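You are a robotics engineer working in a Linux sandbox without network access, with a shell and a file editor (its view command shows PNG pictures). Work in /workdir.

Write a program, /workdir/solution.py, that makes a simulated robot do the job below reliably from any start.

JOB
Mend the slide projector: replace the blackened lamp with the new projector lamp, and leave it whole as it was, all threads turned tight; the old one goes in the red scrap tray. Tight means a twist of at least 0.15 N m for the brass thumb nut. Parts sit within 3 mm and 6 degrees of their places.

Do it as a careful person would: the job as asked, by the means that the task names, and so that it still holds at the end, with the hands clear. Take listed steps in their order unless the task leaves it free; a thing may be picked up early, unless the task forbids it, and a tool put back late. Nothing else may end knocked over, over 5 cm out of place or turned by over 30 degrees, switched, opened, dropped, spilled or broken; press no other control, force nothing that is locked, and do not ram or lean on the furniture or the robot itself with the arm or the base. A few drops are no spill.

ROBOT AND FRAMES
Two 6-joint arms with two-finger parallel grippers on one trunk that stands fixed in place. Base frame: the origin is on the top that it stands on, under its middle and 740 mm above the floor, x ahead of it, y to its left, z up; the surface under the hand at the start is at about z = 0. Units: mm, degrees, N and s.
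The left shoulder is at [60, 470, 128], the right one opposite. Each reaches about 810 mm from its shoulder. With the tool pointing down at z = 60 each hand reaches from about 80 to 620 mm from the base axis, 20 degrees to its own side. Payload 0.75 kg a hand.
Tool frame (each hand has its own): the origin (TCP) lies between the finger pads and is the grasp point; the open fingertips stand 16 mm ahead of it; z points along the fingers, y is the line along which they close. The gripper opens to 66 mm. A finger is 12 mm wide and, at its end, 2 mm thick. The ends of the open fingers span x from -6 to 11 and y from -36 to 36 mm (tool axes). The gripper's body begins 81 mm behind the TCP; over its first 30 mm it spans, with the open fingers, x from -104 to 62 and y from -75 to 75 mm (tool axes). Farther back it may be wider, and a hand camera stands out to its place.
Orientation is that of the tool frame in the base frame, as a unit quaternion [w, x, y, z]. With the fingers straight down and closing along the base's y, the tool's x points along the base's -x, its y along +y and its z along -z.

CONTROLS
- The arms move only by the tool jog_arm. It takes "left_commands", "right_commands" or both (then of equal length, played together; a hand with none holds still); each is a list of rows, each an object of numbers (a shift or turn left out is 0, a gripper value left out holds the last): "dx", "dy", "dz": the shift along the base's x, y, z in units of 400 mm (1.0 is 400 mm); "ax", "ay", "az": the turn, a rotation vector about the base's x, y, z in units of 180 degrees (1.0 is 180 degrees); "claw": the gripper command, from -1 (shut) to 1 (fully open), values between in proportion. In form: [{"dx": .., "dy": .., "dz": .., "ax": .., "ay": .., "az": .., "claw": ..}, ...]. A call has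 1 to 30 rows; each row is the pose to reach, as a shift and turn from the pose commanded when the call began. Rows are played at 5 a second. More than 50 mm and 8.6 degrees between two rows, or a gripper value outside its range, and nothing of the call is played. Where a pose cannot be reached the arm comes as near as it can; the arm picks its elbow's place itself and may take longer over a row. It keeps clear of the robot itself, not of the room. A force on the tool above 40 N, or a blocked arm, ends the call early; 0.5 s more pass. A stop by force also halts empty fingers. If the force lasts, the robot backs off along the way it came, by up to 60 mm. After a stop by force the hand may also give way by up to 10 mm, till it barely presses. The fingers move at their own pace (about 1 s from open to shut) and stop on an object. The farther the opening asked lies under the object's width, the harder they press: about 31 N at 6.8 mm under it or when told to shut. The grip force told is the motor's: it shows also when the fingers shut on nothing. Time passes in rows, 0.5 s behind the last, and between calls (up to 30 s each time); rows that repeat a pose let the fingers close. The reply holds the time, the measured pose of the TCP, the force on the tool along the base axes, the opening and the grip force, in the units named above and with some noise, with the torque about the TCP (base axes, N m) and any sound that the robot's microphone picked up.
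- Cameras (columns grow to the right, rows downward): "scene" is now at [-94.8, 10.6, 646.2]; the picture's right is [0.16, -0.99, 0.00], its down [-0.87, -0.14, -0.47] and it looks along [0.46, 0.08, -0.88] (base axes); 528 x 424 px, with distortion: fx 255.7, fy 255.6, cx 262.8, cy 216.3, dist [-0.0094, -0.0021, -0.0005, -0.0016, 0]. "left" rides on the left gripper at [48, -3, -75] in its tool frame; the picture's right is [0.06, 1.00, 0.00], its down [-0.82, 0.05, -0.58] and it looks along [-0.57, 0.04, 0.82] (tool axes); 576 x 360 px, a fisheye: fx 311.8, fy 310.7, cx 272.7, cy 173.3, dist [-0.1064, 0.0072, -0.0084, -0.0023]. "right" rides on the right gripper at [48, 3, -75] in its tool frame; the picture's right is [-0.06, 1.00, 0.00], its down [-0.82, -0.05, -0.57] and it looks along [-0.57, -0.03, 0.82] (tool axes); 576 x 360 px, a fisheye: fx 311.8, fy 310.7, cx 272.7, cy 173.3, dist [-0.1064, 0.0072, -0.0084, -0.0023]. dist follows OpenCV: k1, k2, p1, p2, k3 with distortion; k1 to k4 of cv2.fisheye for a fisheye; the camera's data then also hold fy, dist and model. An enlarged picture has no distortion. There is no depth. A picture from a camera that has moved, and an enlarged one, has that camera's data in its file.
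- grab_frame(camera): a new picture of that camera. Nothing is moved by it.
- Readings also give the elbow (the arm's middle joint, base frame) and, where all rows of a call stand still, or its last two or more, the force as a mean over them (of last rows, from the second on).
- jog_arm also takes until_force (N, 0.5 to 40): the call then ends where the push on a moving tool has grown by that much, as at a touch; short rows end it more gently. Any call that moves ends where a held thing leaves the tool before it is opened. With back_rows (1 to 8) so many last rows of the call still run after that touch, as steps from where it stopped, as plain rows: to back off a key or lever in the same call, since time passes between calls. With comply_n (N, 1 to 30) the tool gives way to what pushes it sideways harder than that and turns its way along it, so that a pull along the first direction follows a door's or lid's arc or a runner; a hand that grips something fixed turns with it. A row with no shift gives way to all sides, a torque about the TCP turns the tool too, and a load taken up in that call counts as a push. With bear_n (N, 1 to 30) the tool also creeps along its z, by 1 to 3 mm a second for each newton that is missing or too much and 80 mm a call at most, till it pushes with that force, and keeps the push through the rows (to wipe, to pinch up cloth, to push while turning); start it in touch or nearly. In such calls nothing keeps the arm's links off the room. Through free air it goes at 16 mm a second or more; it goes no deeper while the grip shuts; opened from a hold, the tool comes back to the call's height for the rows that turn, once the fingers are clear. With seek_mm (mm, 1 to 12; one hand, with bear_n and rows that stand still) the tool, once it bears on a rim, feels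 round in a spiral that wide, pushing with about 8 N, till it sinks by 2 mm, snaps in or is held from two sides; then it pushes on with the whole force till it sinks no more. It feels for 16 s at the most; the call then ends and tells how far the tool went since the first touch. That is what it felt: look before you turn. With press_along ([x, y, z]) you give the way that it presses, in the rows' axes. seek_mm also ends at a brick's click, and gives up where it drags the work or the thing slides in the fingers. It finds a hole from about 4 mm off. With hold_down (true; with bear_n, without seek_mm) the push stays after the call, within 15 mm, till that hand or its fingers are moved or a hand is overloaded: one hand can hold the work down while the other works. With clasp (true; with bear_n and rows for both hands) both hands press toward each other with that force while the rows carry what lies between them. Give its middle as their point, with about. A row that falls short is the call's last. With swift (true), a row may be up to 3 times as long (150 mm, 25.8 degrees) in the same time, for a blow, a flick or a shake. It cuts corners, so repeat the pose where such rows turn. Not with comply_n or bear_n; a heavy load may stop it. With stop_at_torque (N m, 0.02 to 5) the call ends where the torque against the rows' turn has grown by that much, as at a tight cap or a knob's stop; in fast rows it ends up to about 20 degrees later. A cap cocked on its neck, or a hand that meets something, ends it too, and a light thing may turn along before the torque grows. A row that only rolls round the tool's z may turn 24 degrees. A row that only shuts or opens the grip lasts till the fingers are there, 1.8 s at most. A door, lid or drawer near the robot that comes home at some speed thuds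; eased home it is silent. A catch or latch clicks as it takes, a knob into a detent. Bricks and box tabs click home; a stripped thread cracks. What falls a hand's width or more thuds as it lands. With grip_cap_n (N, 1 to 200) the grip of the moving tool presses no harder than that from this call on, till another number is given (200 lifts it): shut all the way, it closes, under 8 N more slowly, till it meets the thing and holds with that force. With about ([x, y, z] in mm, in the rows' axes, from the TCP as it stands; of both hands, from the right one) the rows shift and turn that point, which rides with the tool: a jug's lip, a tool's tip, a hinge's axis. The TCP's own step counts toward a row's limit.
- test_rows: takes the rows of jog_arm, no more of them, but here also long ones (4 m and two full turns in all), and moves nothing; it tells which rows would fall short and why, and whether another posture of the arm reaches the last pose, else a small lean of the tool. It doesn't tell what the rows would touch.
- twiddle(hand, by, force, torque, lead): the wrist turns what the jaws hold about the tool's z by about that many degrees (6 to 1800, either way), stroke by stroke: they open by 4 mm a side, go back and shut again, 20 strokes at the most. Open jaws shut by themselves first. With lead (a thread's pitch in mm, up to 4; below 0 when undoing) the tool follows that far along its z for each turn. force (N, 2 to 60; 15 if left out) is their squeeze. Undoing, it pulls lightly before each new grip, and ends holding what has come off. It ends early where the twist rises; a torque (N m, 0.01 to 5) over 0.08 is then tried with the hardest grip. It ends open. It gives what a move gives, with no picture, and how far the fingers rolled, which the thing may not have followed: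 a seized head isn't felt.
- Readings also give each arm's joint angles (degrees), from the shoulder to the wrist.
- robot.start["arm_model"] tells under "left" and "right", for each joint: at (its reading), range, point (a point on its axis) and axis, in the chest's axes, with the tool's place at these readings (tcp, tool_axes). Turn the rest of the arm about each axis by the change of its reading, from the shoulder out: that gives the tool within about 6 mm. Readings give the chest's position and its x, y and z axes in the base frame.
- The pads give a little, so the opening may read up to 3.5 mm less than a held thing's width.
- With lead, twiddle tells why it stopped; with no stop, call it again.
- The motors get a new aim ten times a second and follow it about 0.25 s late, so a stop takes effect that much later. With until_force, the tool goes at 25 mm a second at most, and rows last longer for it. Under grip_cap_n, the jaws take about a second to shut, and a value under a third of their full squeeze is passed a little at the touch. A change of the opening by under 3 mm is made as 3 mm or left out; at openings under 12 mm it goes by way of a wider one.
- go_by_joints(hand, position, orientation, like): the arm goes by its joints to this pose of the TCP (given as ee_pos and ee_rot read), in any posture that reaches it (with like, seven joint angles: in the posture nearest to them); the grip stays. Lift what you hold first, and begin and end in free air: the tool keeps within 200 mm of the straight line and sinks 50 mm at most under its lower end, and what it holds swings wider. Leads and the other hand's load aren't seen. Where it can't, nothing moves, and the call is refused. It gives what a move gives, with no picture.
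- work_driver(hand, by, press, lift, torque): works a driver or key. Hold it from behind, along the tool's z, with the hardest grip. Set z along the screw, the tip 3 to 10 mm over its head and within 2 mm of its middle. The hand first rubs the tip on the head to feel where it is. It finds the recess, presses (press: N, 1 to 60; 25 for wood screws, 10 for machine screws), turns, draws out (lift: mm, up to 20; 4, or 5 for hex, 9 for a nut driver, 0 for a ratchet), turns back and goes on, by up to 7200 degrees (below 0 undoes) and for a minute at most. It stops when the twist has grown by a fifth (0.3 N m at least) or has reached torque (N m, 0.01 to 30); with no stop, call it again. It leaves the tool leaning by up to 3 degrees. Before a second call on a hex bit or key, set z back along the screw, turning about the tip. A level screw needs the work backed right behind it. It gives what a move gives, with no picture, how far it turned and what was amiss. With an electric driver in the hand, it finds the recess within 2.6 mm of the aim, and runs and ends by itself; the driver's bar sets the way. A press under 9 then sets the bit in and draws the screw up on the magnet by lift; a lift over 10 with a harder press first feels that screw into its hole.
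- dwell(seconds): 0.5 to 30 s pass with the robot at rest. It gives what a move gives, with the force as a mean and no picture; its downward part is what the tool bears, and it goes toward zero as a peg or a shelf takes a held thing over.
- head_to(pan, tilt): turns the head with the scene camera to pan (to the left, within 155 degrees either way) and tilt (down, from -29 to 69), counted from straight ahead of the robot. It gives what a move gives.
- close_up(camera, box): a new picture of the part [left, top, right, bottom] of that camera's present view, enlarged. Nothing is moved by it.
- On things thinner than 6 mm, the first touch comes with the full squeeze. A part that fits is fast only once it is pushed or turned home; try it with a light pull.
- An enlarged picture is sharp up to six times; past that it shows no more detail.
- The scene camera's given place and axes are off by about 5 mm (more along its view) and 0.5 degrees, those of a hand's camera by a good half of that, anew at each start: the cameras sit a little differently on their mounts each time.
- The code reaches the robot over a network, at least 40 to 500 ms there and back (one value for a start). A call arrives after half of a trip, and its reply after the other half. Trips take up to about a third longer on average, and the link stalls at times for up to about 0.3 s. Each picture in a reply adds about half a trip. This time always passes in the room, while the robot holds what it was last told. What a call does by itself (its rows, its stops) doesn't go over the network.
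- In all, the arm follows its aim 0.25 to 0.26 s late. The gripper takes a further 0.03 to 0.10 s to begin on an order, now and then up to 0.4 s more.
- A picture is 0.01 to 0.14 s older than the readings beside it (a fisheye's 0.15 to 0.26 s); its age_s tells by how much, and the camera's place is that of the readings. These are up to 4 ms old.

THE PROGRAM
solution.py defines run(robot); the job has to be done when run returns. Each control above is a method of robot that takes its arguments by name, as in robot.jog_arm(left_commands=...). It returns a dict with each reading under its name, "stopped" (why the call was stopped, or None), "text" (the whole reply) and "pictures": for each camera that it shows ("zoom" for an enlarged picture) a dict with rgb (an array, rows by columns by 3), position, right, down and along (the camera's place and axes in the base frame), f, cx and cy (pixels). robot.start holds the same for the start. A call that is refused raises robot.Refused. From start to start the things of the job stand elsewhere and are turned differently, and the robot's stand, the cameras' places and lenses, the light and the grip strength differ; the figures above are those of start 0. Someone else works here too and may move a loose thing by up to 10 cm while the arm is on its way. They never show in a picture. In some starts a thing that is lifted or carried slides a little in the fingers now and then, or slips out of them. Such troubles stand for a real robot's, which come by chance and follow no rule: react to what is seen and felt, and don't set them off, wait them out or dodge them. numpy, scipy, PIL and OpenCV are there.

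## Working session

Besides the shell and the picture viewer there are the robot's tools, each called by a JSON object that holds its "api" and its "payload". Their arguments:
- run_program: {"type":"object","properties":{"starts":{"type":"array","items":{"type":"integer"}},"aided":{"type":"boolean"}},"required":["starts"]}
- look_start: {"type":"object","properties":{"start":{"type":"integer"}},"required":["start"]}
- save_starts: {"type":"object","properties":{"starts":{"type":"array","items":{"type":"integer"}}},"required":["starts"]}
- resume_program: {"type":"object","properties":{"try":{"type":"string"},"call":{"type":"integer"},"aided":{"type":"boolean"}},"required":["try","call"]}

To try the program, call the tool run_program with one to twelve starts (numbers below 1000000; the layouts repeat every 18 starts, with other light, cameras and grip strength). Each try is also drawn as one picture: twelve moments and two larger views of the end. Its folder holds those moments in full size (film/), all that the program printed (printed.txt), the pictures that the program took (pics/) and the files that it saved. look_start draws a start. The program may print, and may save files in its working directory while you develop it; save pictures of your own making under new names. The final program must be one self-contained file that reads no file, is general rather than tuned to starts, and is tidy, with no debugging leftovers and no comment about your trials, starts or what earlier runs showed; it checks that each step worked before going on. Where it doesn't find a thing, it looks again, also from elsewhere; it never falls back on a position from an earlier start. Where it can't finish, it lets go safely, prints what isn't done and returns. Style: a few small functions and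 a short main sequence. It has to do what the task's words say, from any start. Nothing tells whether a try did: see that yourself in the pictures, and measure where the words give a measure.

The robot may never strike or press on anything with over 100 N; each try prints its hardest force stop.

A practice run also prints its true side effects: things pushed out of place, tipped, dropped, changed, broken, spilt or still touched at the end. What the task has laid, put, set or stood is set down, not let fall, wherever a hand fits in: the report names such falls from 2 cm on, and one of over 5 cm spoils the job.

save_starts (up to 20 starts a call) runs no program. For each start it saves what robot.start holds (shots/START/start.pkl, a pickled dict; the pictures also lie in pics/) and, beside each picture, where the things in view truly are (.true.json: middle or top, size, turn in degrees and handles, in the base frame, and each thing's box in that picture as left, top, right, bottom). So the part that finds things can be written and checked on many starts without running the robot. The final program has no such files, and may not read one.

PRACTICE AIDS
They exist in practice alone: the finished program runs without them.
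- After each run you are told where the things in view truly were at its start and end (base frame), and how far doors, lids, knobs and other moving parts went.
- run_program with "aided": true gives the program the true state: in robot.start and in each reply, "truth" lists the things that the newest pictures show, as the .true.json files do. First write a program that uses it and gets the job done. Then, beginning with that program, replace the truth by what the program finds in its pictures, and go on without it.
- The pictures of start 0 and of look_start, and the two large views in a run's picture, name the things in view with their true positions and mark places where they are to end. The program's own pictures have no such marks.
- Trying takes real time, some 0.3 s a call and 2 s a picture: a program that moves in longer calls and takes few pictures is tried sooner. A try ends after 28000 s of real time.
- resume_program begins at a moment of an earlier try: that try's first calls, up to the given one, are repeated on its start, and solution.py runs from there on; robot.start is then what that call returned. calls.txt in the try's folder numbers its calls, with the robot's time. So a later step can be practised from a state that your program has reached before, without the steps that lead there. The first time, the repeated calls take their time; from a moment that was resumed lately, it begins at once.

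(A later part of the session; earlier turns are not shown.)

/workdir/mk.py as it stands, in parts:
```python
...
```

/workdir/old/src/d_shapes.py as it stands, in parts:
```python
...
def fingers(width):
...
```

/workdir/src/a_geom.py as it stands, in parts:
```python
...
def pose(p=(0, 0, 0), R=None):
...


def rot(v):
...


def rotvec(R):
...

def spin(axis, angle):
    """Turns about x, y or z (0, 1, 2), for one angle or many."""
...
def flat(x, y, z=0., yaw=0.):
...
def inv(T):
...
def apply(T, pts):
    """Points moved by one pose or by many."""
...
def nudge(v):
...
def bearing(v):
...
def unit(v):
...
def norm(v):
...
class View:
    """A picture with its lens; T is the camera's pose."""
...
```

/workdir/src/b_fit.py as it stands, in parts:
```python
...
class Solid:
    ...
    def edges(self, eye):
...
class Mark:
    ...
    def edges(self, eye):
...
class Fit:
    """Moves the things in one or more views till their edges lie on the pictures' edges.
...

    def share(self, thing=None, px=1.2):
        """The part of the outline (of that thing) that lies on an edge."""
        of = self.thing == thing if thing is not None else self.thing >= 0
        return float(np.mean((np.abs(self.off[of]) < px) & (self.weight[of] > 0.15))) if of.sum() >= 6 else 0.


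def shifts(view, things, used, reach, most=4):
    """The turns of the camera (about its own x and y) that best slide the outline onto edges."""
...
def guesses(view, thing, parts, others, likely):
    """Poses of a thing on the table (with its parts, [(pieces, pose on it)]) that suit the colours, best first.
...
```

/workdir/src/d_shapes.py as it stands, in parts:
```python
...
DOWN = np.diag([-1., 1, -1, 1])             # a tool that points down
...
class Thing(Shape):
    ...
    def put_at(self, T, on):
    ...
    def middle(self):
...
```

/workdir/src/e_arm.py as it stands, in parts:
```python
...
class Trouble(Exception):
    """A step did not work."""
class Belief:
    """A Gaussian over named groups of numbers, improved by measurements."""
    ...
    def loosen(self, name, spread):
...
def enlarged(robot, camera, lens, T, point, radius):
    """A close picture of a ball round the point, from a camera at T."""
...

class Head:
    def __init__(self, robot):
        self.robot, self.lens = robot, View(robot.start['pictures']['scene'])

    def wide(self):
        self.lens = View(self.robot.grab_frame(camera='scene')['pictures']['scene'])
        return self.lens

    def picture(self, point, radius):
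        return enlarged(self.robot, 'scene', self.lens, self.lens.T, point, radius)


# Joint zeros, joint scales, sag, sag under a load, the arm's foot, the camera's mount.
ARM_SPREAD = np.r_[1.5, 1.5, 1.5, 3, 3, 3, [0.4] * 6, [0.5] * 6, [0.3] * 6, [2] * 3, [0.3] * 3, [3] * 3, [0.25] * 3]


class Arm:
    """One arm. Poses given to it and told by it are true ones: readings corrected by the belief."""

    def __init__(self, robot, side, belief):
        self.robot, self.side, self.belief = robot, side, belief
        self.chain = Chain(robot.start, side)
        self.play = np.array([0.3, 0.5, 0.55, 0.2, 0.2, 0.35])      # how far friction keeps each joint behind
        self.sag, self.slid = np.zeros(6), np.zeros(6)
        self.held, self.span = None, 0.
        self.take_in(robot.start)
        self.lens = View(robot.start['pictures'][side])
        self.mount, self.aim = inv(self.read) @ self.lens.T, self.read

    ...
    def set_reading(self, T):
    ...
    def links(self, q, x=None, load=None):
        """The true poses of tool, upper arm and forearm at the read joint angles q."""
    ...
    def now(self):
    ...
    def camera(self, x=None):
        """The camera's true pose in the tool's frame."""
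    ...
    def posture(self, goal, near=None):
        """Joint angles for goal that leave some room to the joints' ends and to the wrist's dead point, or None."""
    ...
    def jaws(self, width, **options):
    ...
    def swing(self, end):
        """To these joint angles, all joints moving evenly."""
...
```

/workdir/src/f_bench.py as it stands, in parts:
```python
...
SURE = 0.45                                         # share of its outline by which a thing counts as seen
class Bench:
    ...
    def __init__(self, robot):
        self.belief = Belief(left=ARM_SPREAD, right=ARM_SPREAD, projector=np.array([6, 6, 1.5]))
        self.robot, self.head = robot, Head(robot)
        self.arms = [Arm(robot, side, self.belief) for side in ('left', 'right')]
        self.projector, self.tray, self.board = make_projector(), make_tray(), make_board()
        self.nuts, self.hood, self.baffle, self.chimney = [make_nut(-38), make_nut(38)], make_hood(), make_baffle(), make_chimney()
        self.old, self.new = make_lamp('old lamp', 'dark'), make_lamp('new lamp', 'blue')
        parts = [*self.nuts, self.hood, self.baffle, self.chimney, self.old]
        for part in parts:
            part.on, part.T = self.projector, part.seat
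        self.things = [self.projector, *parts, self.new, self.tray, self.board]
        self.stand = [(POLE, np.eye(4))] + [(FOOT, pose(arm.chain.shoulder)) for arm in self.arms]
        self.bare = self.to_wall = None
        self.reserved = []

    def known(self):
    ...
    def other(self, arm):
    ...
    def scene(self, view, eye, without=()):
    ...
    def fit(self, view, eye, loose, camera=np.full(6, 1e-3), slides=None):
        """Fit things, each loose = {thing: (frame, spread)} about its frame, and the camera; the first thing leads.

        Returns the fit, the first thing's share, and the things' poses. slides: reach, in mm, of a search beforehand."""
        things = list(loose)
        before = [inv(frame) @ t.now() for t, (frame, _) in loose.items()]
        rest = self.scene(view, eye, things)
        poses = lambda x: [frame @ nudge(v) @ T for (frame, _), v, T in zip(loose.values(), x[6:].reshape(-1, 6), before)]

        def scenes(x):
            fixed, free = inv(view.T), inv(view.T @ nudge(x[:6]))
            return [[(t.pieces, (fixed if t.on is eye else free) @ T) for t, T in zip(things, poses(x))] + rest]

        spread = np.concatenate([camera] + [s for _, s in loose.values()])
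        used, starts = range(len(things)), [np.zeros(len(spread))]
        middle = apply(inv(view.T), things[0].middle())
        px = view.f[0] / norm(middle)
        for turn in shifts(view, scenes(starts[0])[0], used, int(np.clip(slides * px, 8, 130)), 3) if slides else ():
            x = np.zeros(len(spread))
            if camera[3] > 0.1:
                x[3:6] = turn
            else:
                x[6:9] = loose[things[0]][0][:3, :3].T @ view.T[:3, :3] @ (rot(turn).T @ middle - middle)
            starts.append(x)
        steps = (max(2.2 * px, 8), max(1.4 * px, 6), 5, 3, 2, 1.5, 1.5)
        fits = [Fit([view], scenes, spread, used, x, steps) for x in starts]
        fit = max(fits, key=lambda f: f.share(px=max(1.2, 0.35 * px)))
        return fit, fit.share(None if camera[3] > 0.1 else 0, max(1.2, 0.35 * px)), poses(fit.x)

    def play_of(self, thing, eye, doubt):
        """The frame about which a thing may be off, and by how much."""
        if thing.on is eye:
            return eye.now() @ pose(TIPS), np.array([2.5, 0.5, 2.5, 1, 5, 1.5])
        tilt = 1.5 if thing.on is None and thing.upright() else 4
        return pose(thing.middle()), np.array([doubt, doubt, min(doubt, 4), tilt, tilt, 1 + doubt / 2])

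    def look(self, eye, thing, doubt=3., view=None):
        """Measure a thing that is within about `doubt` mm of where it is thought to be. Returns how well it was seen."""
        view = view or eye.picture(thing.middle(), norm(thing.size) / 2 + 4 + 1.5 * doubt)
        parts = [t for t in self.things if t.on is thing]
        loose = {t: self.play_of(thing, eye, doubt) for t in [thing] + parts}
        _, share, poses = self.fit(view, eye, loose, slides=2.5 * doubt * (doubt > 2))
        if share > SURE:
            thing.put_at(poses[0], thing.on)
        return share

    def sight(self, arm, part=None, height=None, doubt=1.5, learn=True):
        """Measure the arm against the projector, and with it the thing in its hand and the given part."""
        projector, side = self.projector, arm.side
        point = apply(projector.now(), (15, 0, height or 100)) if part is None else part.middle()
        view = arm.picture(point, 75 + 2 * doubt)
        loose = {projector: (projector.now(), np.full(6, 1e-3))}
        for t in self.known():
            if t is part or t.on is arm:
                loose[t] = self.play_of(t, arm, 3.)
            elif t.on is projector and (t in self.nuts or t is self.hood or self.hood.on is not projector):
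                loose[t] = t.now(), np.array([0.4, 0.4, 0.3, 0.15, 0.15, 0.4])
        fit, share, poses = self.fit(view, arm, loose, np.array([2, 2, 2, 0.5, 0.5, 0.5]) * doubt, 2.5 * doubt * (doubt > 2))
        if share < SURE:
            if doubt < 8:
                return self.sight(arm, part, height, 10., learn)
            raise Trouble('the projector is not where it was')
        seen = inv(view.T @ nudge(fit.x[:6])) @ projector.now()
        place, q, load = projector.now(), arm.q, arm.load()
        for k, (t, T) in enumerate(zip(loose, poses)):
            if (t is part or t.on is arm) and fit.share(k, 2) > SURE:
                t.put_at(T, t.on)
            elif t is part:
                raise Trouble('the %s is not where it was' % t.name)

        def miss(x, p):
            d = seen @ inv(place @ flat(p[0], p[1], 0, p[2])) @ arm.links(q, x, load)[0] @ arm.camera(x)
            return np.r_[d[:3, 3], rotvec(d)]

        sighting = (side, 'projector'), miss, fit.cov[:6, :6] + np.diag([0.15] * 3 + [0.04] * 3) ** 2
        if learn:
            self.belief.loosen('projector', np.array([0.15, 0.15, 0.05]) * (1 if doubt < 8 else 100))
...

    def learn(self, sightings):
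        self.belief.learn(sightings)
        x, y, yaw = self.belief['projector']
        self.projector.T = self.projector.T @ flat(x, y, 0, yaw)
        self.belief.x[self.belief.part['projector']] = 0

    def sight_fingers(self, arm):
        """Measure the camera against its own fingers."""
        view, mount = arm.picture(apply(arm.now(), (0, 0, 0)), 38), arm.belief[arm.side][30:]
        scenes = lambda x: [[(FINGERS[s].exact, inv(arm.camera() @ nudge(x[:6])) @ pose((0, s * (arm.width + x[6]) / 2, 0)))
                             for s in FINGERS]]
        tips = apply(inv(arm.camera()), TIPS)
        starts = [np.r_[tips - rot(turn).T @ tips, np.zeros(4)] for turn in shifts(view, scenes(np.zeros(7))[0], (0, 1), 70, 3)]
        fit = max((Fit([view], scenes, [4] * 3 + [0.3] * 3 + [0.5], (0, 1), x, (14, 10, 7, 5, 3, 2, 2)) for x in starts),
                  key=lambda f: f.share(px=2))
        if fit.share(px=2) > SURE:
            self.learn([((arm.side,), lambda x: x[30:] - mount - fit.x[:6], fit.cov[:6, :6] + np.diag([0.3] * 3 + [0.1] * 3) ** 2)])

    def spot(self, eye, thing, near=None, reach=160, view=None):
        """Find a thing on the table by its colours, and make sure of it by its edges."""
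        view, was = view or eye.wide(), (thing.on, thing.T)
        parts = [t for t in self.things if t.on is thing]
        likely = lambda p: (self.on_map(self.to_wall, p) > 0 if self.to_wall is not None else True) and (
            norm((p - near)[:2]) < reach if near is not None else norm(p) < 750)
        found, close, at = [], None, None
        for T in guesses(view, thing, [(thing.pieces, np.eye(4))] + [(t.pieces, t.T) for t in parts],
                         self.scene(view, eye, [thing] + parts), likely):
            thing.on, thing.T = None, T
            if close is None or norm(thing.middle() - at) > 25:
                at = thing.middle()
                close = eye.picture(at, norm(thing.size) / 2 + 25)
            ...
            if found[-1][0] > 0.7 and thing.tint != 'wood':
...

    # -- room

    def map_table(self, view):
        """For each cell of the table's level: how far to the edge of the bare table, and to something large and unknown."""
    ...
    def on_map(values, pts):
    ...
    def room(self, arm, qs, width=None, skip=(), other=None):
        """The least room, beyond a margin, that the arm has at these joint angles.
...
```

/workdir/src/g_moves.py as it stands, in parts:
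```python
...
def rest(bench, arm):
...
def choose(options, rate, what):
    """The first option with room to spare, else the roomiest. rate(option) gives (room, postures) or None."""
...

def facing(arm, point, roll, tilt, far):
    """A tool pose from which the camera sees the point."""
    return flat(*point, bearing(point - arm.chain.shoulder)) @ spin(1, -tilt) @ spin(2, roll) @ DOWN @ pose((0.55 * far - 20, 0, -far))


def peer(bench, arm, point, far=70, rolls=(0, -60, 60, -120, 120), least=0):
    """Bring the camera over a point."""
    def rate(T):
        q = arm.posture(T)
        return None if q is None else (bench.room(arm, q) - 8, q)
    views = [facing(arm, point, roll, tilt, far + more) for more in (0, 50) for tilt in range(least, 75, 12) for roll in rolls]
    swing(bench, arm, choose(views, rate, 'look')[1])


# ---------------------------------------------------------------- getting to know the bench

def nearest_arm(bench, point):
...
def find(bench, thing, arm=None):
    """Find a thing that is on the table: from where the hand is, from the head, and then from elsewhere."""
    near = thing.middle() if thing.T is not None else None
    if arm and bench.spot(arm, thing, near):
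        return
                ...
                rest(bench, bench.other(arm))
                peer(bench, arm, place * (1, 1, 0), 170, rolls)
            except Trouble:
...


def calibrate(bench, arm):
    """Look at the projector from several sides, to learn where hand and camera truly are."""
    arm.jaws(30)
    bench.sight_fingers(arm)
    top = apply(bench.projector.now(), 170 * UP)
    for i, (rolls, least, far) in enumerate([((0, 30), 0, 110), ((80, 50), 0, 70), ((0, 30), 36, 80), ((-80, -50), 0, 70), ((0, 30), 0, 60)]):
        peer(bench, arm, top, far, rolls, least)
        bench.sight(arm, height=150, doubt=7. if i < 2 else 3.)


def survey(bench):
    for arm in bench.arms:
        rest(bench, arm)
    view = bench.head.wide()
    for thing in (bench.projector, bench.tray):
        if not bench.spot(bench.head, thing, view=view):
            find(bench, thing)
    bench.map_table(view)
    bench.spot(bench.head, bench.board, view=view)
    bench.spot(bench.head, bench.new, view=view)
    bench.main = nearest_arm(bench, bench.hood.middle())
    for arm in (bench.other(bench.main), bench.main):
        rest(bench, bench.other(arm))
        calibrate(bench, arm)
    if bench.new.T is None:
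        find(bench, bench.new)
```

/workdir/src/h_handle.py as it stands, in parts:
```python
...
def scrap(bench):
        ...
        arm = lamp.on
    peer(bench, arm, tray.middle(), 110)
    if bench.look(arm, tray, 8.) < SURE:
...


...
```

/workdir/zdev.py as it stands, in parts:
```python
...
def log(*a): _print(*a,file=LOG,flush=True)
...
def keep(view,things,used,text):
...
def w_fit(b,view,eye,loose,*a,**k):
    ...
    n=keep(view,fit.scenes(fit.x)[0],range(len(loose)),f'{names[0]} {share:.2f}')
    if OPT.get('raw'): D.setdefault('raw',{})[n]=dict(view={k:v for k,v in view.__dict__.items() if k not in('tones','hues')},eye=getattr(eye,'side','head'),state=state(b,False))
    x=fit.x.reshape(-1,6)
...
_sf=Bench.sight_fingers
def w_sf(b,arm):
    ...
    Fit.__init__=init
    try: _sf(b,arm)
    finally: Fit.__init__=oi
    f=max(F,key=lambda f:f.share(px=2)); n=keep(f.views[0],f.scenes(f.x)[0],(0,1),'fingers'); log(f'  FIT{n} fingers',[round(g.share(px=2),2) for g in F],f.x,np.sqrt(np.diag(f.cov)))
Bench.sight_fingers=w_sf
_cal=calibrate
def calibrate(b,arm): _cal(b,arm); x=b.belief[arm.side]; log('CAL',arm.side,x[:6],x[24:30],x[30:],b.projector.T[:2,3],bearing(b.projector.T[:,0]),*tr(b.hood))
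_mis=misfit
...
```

View /workdir/pics/m.png

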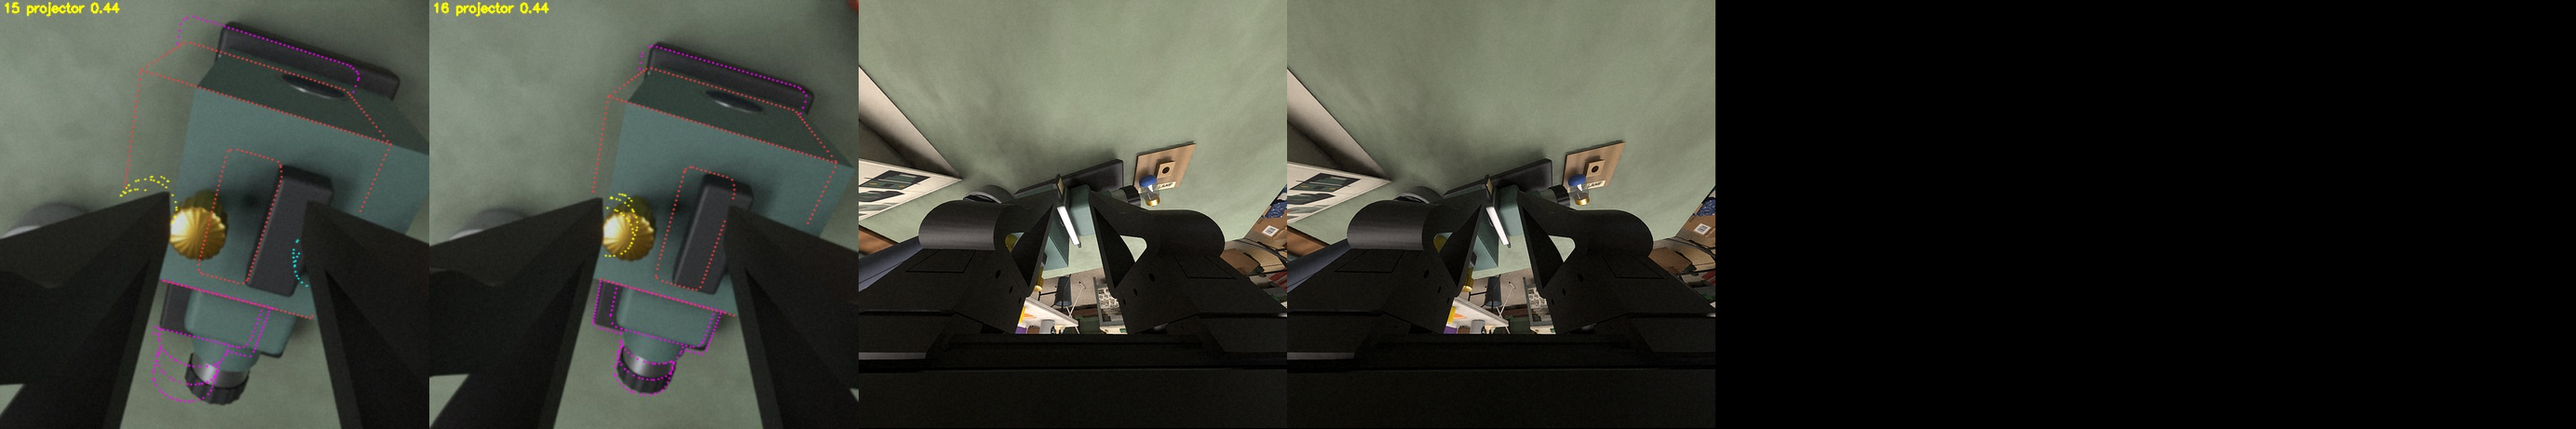

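```bash
cd /workdir; python3 - <<'E'
s=open('src/e_arm.py').read()
a=s.index("class Head:"); b=s.index("# Joint zeros")
s=s[:a]+'''class Head:
    """The scene camera. A view's pose(x) is the camera's true pose if its group of the belief is x."""
    side, spread = 'head', np.array([4, 4, 6, 0.4, 0.4, 0.4])

    def __init__(self, robot, belief):
        self.robot, self.belief, self.lens = robot, belief, View(robot.start['pictures']['scene'])

    def placed(self, view):
        within = inv(self.lens.T) @ view.T
        view.pose = lambda x: self.lens.T @ nudge(x) @ within
        view.T = view.pose(self.belief['head'])
        return view

    def wide(self):
        return self.placed(View(self.robot.grab_frame(camera='scene')['pictures']['scene']))

    def picture(self, point, radius):
        return self.placed(enlarged(self.robot, 'scene', self.lens, self.lens.T @ nudge(self.belief['head']), point, radius))


'''+s[b:]
s=s.replace('''# Joint zeros, joint scales, sag, sag under a load, the arm's foot, the camera's mount.
ARM_SPREAD = np.r_[1.5, 1.5, 1.5, 3, 3, 3, [0.4] * 6, [0.5] * 6, [0.3] * 6, [2] * 3, [0.3] * 3, [3] * 3, [0.25] * 3]


''','')
s=s.replace('''readings corrected by the belief."""
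''','''readings corrected by the belief."""
    # Joint zeros, joint scales, sag, sag under a load, the arm's foot, the camera's mount.
    spread = np.r_[1.5, 1.5, 1.5, 3, 3, 3, [0.4] * 6, [0.5] * 6, [0.3] * 6, [2] * 3, [0.3] * 3, [3] * 3, [0.25] * 3]
''')
a=s.index("    def picture(self, point, radius):\n        view = enlarged(self.robot, self.side")
s=s[:a]+'''    def placed(self, view):
        """A view's pose(x) is the camera's true pose if the arm's group of the belief is x."""
        self.set_reading(view.T @ inv(self.mount))
        q, load = self.q, self.load()
        view.pose = lambda x: self.links(q, x, load)[0] @ self.camera(x)
        view.T = view.pose(self.belief[self.side])
        return view

    def wide(self):
        return self.placed(View(self.robot.grab_frame(camera=self.side)['pictures'][self.side]))

    def picture(self, point, radius):
        return self.placed(enlarged(self.robot, self.side, self.lens, self.now() @ self.camera(), point, radius))
'''
open('src/e_arm.py','w').write(s)

s=open('src/b_fit.py').read()
s=s.replace('''    def share(self, thing=None, px=1.2):
        """The part of the outline (of that thing) that lies on an edge."""
        of = self.thing == thing if thing is not None else self.thing >= 0
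        return float(np.mean((np.abs(self.off[of]) < px) & (self.weight[of] > 0.15))) if of.sum() >= 6 else 0.
''','''    def share(self, thing=None, px=1.2):
        """The part of the outline (of that thing) that lies on an edge; a short outline counts less."""
        of = self.thing == thing if thing is not None else self.thing >= 0
        return float(np.sum((np.abs(self.off[of]) < px) & (self.weight[of] > 0.15)) / max(of.sum(), 30))
''')
open('src/b_fit.py','w').write(s)

s=open('src/f_bench.py').read()
s=s.replace('''Belief(left=ARM_SPREAD, right=ARM_SPREAD, projector=np.array([6, 6, 1.5]))
        self.robot, self.head = robot, Head(robot)''','''Belief(left=Arm.spread, right=Arm.spread, head=Head.spread, projector=np.array([30, 30, 10]))
        self.robot, self.head = robot, Head(robot, self.belief)''')
a=s.index("        used, starts = range("); b=s.index("    def play_of(")
s=s[:a]+'''        used, middle = range(len(things)), apply(inv(view.T), things[0].middle())
        px, whole = view.f[0] / norm(middle), camera[3] > 0.1

        def slid(x, most):
            for turn in shifts(view, scenes(x)[0], used, int(np.clip(slides * px, 8, 130)), most):
                way = loose[things[0]][0][:3, :3].T @ view.T[:3, :3] @ (rot(turn).T @ middle - middle)
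                yield x + np.r_[(np.r_[0, 0, 0, turn, 0, 0, 0] if whole else np.r_[np.zeros(6), way]), np.zeros(len(x) - 9)]

        def starts():
            yield np.zeros(len(spread))
            if slides:
                yield from slid(np.zeros(len(spread)), 2)
                for x in np.random.default_rng(0).normal(size=(10, len(spread))):
                    yield from slid(x * spread * (np.arange(len(x)) < 12), 1)

        best, steps = (-1, None), (max(2.2 * px, 8), max(1.4 * px, 6), 5, 3, 2, 1.5, 1.5)
        for i, x in enumerate(starts()):
            fit = Fit([view], scenes, spread, used, x, steps)
            best = max(best, (fit.share(None if whole or len(things) > 1 else 0, max(1.2, 0.35 * px)), fit), key=lambda b: b[0])
            if best[0] > 0.85 - 0.03 * i:
                break
        return best[1], best[0], poses(best[1].x)

'''+s[b:]
a=s.index("    def look("); b=s.index("    def learn(")
s=s[:a]+'''    def look(self, eye, thing, doubt=3., view=None):
        """Measure a thing that is within about `doubt` mm of where it is thought to be. Returns how well it was seen."""
        view = view or eye.picture(thing.middle(), norm(thing.size) / 2 + 4 + 1.5 * doubt)
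        loose = {t: self.play_of(thing, eye, doubt) for t in [thing] + [t for t in self.things if t.on is thing]}
        _, share, poses = self.fit(view, eye, loose, slides=2.5 * doubt * (doubt > 2))
        if share > SURE:
            thing.put_at(poses[0], thing.on)
        return share

    def sight(self, eye, part=None, doubt=1.5, radius=75):
        """Measure the eye against the projector, and with it the thing in its hand and the given part."""
        projector = self.projector
        view = eye.picture(apply(projector.now(), (20, 0, 115)) if part is None else part.middle(), radius + 2 * doubt)
        loose = {projector: (projector.now(), np.full(6, 1e-3))}
        for t in self.known():
            if t is part or t.on is eye:
                loose[t] = self.play_of(t, eye, 3.)
            elif t.on is projector and (t in self.nuts or t is self.hood or self.hood.on is not projector):
                loose[t] = t.now(), np.array([0.4, 0.4, 0.3, 0.15, 0.15, 0.4])
        fit, share, poses = self.fit(view, eye, loose, np.repeat([1.6, 0.45], 3) * doubt, 4 * doubt * (doubt > 2))
        if share < SURE + 0.1:
            if doubt < 8:
                return self.sight(eye, part, 9., radius + 20)
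            raise Trouble('the projector is not where it was')
        place, seen = projector.now(), inv(view.T @ nudge(fit.x[:6])) @ projector.now()
        for k, (t, T) in enumerate(zip(loose, poses)):
            if (t is part or t.on is eye) and fit.share(k, 2) > SURE:
                t.put_at(T, t.on)
            elif t is part:
                raise Trouble('the %s is not where it was' % t.name)

        def miss(x, p):
            d = seen @ inv(place @ flat(p[0], p[1], 0, p[2])) @ view.pose(x)
            return np.r_[d[:3, 3], rotvec(d)]

        self.belief.loosen('projector', np.array([0.15, 0.15, 0.05]) * (100 if doubt > 8 else 1))
        self.belief.loosen(eye.side, 0.03 * (np.arange(len(eye.spread)) < 6))
        self.learn([((eye.side, 'projector'), miss, fit.cov[:6, :6] + np.diag([0.15] * 3 + [0.04] * 3) ** 2)])

'''+s[b:]
s=s.replace("""        if fit.share(px=2) > SURE:
            self.learn(""","""        if fit.share(px=2) > 0.8:
            self.learn(""")
a=s.index("    def spot("); b=s.index("    # -- room")
s=s[:a]+'''    def spot(self, eye, thing, near=None, view=None):
        """Find a thing on the table by its colours, and make sure of it by its edges."""
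        view, was = view or eye.wide(), (thing.on, thing.T)
        parts = [t for t in self.things if t.on is thing]
        likely = lambda p: (self.to_wall is None or self.on_map(self.to_wall, p) > 15) and (
            norm(p) < 750 if near is None else norm((p - near)[:2]) < 170)
        found, close, at = [], None, None
        for T in guesses(view, thing, [(thing.pieces, np.eye(4))] + [(t.pieces, t.T) for t in parts],
                         self.scene(view, eye, [thing] + parts), likely):
            thing.on, thing.T = None, T
            if close is None or norm(thing.middle() - at) > 25:
                if found and max(f[0] for f in found) > 0.7:
                    break
                at = thing.middle()
                close = eye.picture(at, norm(thing.size) / 2 + 25)
            found.append((self.look(eye, thing, 8., close) - 0.02 * len(found), thing.T))
        share, T = max(found, key=lambda f: f[0], default=(0, None))
        if share < SURE + 0.1:
            thing.on, thing.T = was
            return False
        if thing.period == 180 and was[1] is not None and was[0] is None and T[:3, 0] @ was[1][:3, 0] < 0:
            T = T @ spin(2, 180)
        thing.T = flat(*T[:2, 3], 0, bearing(T[:, 0])) if thing is self.projector else T
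        return True

'''+s[b:]
open('src/f_bench.py','w').write(s)

s=open('src/g_moves.py').read()
a=s.index("def facing("); b=s.index("# ---------------------------------------------------------------- getting to know")
s=s[:a]+'''def facing(arm, point, roll, tilt, far):
    """A tool pose from which the camera sees the point from so far, just clear of the fingers."""
    ahead = arm.mount[:3, 3] + far * unit(arm.mount[:3, 2] - 0.08 * arm.mount[:3, 1])
    return flat(*point, bearing(point - arm.chain.shoulder)) @ spin(1, -tilt) @ spin(2, roll) @ DOWN @ pose(-ahead)


def peer(bench, arm, point, far, rolls=(0, -60, 60, -120, 120), least=0):
    """Bring the camera to bear on a point."""
    def rate(T):
        q = arm.posture(T)
        return None if q is None else (bench.room(arm, q) - 15, q)
    views = [facing(arm, point, roll, tilt, far + more) for more in (0, 40, 80, 130) for tilt in range(least, 60, 12) for roll in rolls]
    swing(bench, arm, choose(views, rate, 'look')[1])


'''+s[b:]
a=s.index("def calibrate(")
s=s[:a]+'''def calibrate(bench, arm):
    """Look at the projector from several sides, to learn where hand and camera truly are."""
    arm.jaws(30)
    bench.sight_fingers(arm)
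    arm.jaws(66)
    views = [((0, 30), 0, 290, 7.), ((80, 50), 0, 220, 5.), ((0, 30), 24, 220, 3.), ((-80, -50), 0, 220, 3.), ((130, -130, 0), 0, 220, 3.)]
    for rolls, least, far, doubt in views:
        peer(bench, arm, apply(bench.projector.now(), (20, 0, 130)), far, rolls, least)
        bench.sight(arm, doubt=doubt, radius=0.4 * far)
    rest(bench, arm)


def survey(bench):
    """Find the projector, measure all cameras against it, and then find the rest."""
    head = bench.head
    for arm in bench.arms:
        rest(bench, arm)
    view = head.wide()
    if not bench.spot(head, bench.projector, view=view):
        find(bench, bench.projector)
    bench.sight(head, doubt=4., radius=140)
    bench.map_table(view)
    bench.main = nearest_arm(bench, bench.hood.middle())
    for arm in (bench.main, bench.other(bench.main)):
        calibrate(bench, arm)
    view = head.wide()
    missing = [t for t in (bench.tray, bench.board, bench.new) if not bench.spot(head, t, view=view)]
    bench.map_table(view)
    for thing in missing:
        if thing is not bench.board:
            find(bench, thing)
'''
s=s.replace("peer(bench, arm, place * (1, 1, 0), 170, rolls)","peer(bench, arm, place * (1, 1, 0), 300, rolls)")
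s=s.replace("    if arm and bench.spot(arm, thing, near):","    if arm and not arm.held and bench.spot(arm, thing, near):")
open('src/g_moves.py','w').write(s)
s=open('src/h_handle.py').read()
s=s.replace("peer(bench, arm, tray.middle(), 110)","peer(bench, arm, tray.middle(), 230)")
open('src/h_handle.py','w').write(s)
s=open('zdev.py').read()
s=s.replace("if k not in('tones','hues')","if k not in('tones','hues','pose')").replace("getattr(eye,'side','head')","eye.side")
s=s.replace("""    try: _sf(b,arm)
    finally: Fit.__init__=oi
    f=max(F,key=lambda f:f.share(px=2)); n=keep(f.views[0],f.scenes(f.x)[0],(0,1),'fingers');""","""    try: _sf(b,arm)
    finally: Fit.__init__=oi
    f=max(F,key=lambda f:f.share(px=2)); n='';""")
open('zdev.py','w').write(s)
s=open('t3.py').read()
open('t3.py','w').write(s)
E
cat > lg.sh <<'E'
#!/bin/bash
# lg.sh RUN pattern [width]
for d in /workdir/runs/$1*; do echo "## $d"; grep -v '^  File\|^    [a-z~^]\|^      ' $d/log.txt | grep -- "$2" | cut -c1-${3:-200}; done
E
chmod +x lg.sh; python3 fake.py pics/a.png 15; python3 mk.py last=0 raw=1 tries=1
```

```text
  File "/workdir/src/h_handle.py", line 210, in fetch
    rest(bench, bench.other(arm))
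    ~~~~^^^^^^^^^^^^^^^^^^^^^^^^^
  File "/workdir/src/g_moves.py", line 43, in rest
    swing(bench, arm, REST)
    ~~~~~^^^^^^^^^^^^^^^^^^
  File "/workdir/src/g_moves.py", line 27, in swing
    raise Trouble('the %s arm has no clear way' % arm.side)

15 left FAIL fit the new lamp: the left arm has no clear way calls 147 swings 39 t 5 []
```

{"api": "run_program", "payload": {"starts": [0,4,16], "aided": true}}

```text
start 0: the program ran to its end; ended at 55 s after 36 calls; force stops 0; side effects: none; picture: runs/017_start0/film.png
truly, at the start (base frame, mm): slide projector middle [149.0, 99.0, 87.0], turned -87.0 degrees; lamp hood middle [146.0, 164.0, 107.0], turned -87.0 degrees; new projector lamp middle [234.0, -230.0, 24.0], turned -48.0 degrees; brass thumb nut middle [108.0, 163.0, 178.0], turned -87.0 degrees; brass thumb nut middle [184.0, 166.0, 178.0], turned -87.0 degrees; scrap top [260.0, 330.0, 4.0], turned -104.0 degrees; projector leaflet middle [563.0, 394.0, 133.0], turned -96.0 degrees; red scrap tray middle [260.0, 330.0, 15.0], turned -104.0 degrees; spare lamp parts board middle [268.0, -240.0, 11.0], turned -69.0 degrees
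truly, at the end (base frame, mm): slide projector middle [149.0, 99.0, 87.0], turned -87.0 degrees; lamp hood middle [146.0, 164.0, 107.0], turned -87.0 degrees; new projector lamp middle [234.0, -230.0, 24.0], turned -48.0 degrees; brass thumb nut middle [108.0, 163.0, 178.0], turned -87.0 degrees; brass thumb nut middle [184.0, 166.0, 178.0], turned -87.0 degrees; scrap top [260.0, 330.0, 4.0], turned -104.0 degrees; red scrap tray middle [260.0, 330.0, 15.0], turned -104.0 degrees; projector leaflet middle [563.0, 394.0, 133.0], turned -96.0 degrees; spare lamp parts board middle [268.0, -240.0, 11.0], turned -69.0 degrees
truly, parts that move: toaster browning dial turns from 0 (shut) to 250 (open) degrees: 100 at the start, 100 to 100 on the way, 100 at the end
Done.

start 4: the program ran to its end; ended at 85 s after 68 calls; force stops 0; side effects: none; picture: runs/017_start4/film.png
truly, at the start (base frame, mm): slide projector middle [184.0, 91.0, 87.0], turned 38.0 degrees; lamp hood middle [132.0, 50.0, 107.0], turned 38.0 degrees; new projector lamp middle [353.0, 182.0, 24.0], turned 56.0 degrees; brass thumb nut middle [156.0, 21.0, 178.0], turned 38.0 degrees; brass thumb nut middle [109.0, 80.0, 178.0], turned 38.0 degrees; scrap top [-4.0, -202.0, 4.0], turned 49.0 degrees; spare lamp parts board middle [352.0, 226.0, 11.0], turned 33.0 degrees
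truly, at the end (base frame, mm): slide projector middle [184.0, 91.0, 87.0], turned 38.0 degrees; lamp hood middle [132.0, 50.0, 107.0], turned 38.0 degrees; new projector lamp middle [353.0, 182.0, 24.0], turned 56.0 degrees; brass thumb nut middle [156.0, 21.0, 178.0], turned 38.0 degrees; brass thumb nut middle [109.0, 80.0, 178.0], turned 38.0 degrees; scrap top [-4.0, -202.0, 4.0], turned 49.0 degrees; spare lamp parts board middle [352.0, 226.0, 11.0], turned 33.0 degrees; projector leaflet middle [-300.0, -20.0, 133.0], turned 39.0 degrees; red scrap tray middle [-4.0, -202.0, 15.0], turned 49.0 degrees
truly, parts that move: toaster browning dial turns from 0 (shut) to 250 (open) degrees: 100 at the start, 100 to 100 on the way, 100 at the end
Trouble: the new lamp is not to be found
Not done: look round

start 16: the program ran to its end; ended at 56 s after 41 calls; force stops 0; side effects: none; picture: runs/017_start16/film.png
truly, at the start (base frame, mm): slide projector middle [199.0, -66.0, 87.0], turned -49.0 degrees; lamp hood middle [155.0, -16.0, 107.0], turned -49.0 degrees; new projector lamp middle [103.0, -280.0, 24.0], turned -77.0 degrees; brass thumb nut middle [127.0, -41.0, 178.0], turned -49.0 degrees; brass thumb nut middle [184.0, 9.0, 178.0], turned -49.0 degrees; scrap top [51.0, 254.0, 4.0], turned -85.0 degrees; spare lamp parts board middle [111.0, -311.0, 11.0], turned -114.0 degrees; projector leaflet middle [389.0, 338.0, 133.0], turned -93.0 degrees; red scrap tray middle [51.0, 254.0, 15.0], turned -85.0 degrees
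truly, at the end (base frame, mm): slide projector middle [199.0, -66.0, 87.0], turned -49.0 degrees; lamp hood middle [155.0, -16.0, 107.0], turned -49.0 degrees; new projector lamp middle [103.0, -280.0, 24.0], turned -77.0 degrees; brass thumb nut middle [127.0, -41.0, 178.0], turned -49.0 degrees; brass thumb nut middle [184.0, 9.0, 178.0], turned -49.0 degrees; scrap top [51.0, 254.0, 4.0], turned -85.0 degrees; spare lamp parts board middle [111.0, -311.0, 11.0], turned -114.0 degrees; projector leaflet middle [389.0, 338.0, 133.0], turned -93.0 degrees
truly, parts that move: typewriter 1 key slides from 0 (shut) to 10 (open) mm: -0 at the start, -0 to -0 on the way, -0 at the end
Done.
```

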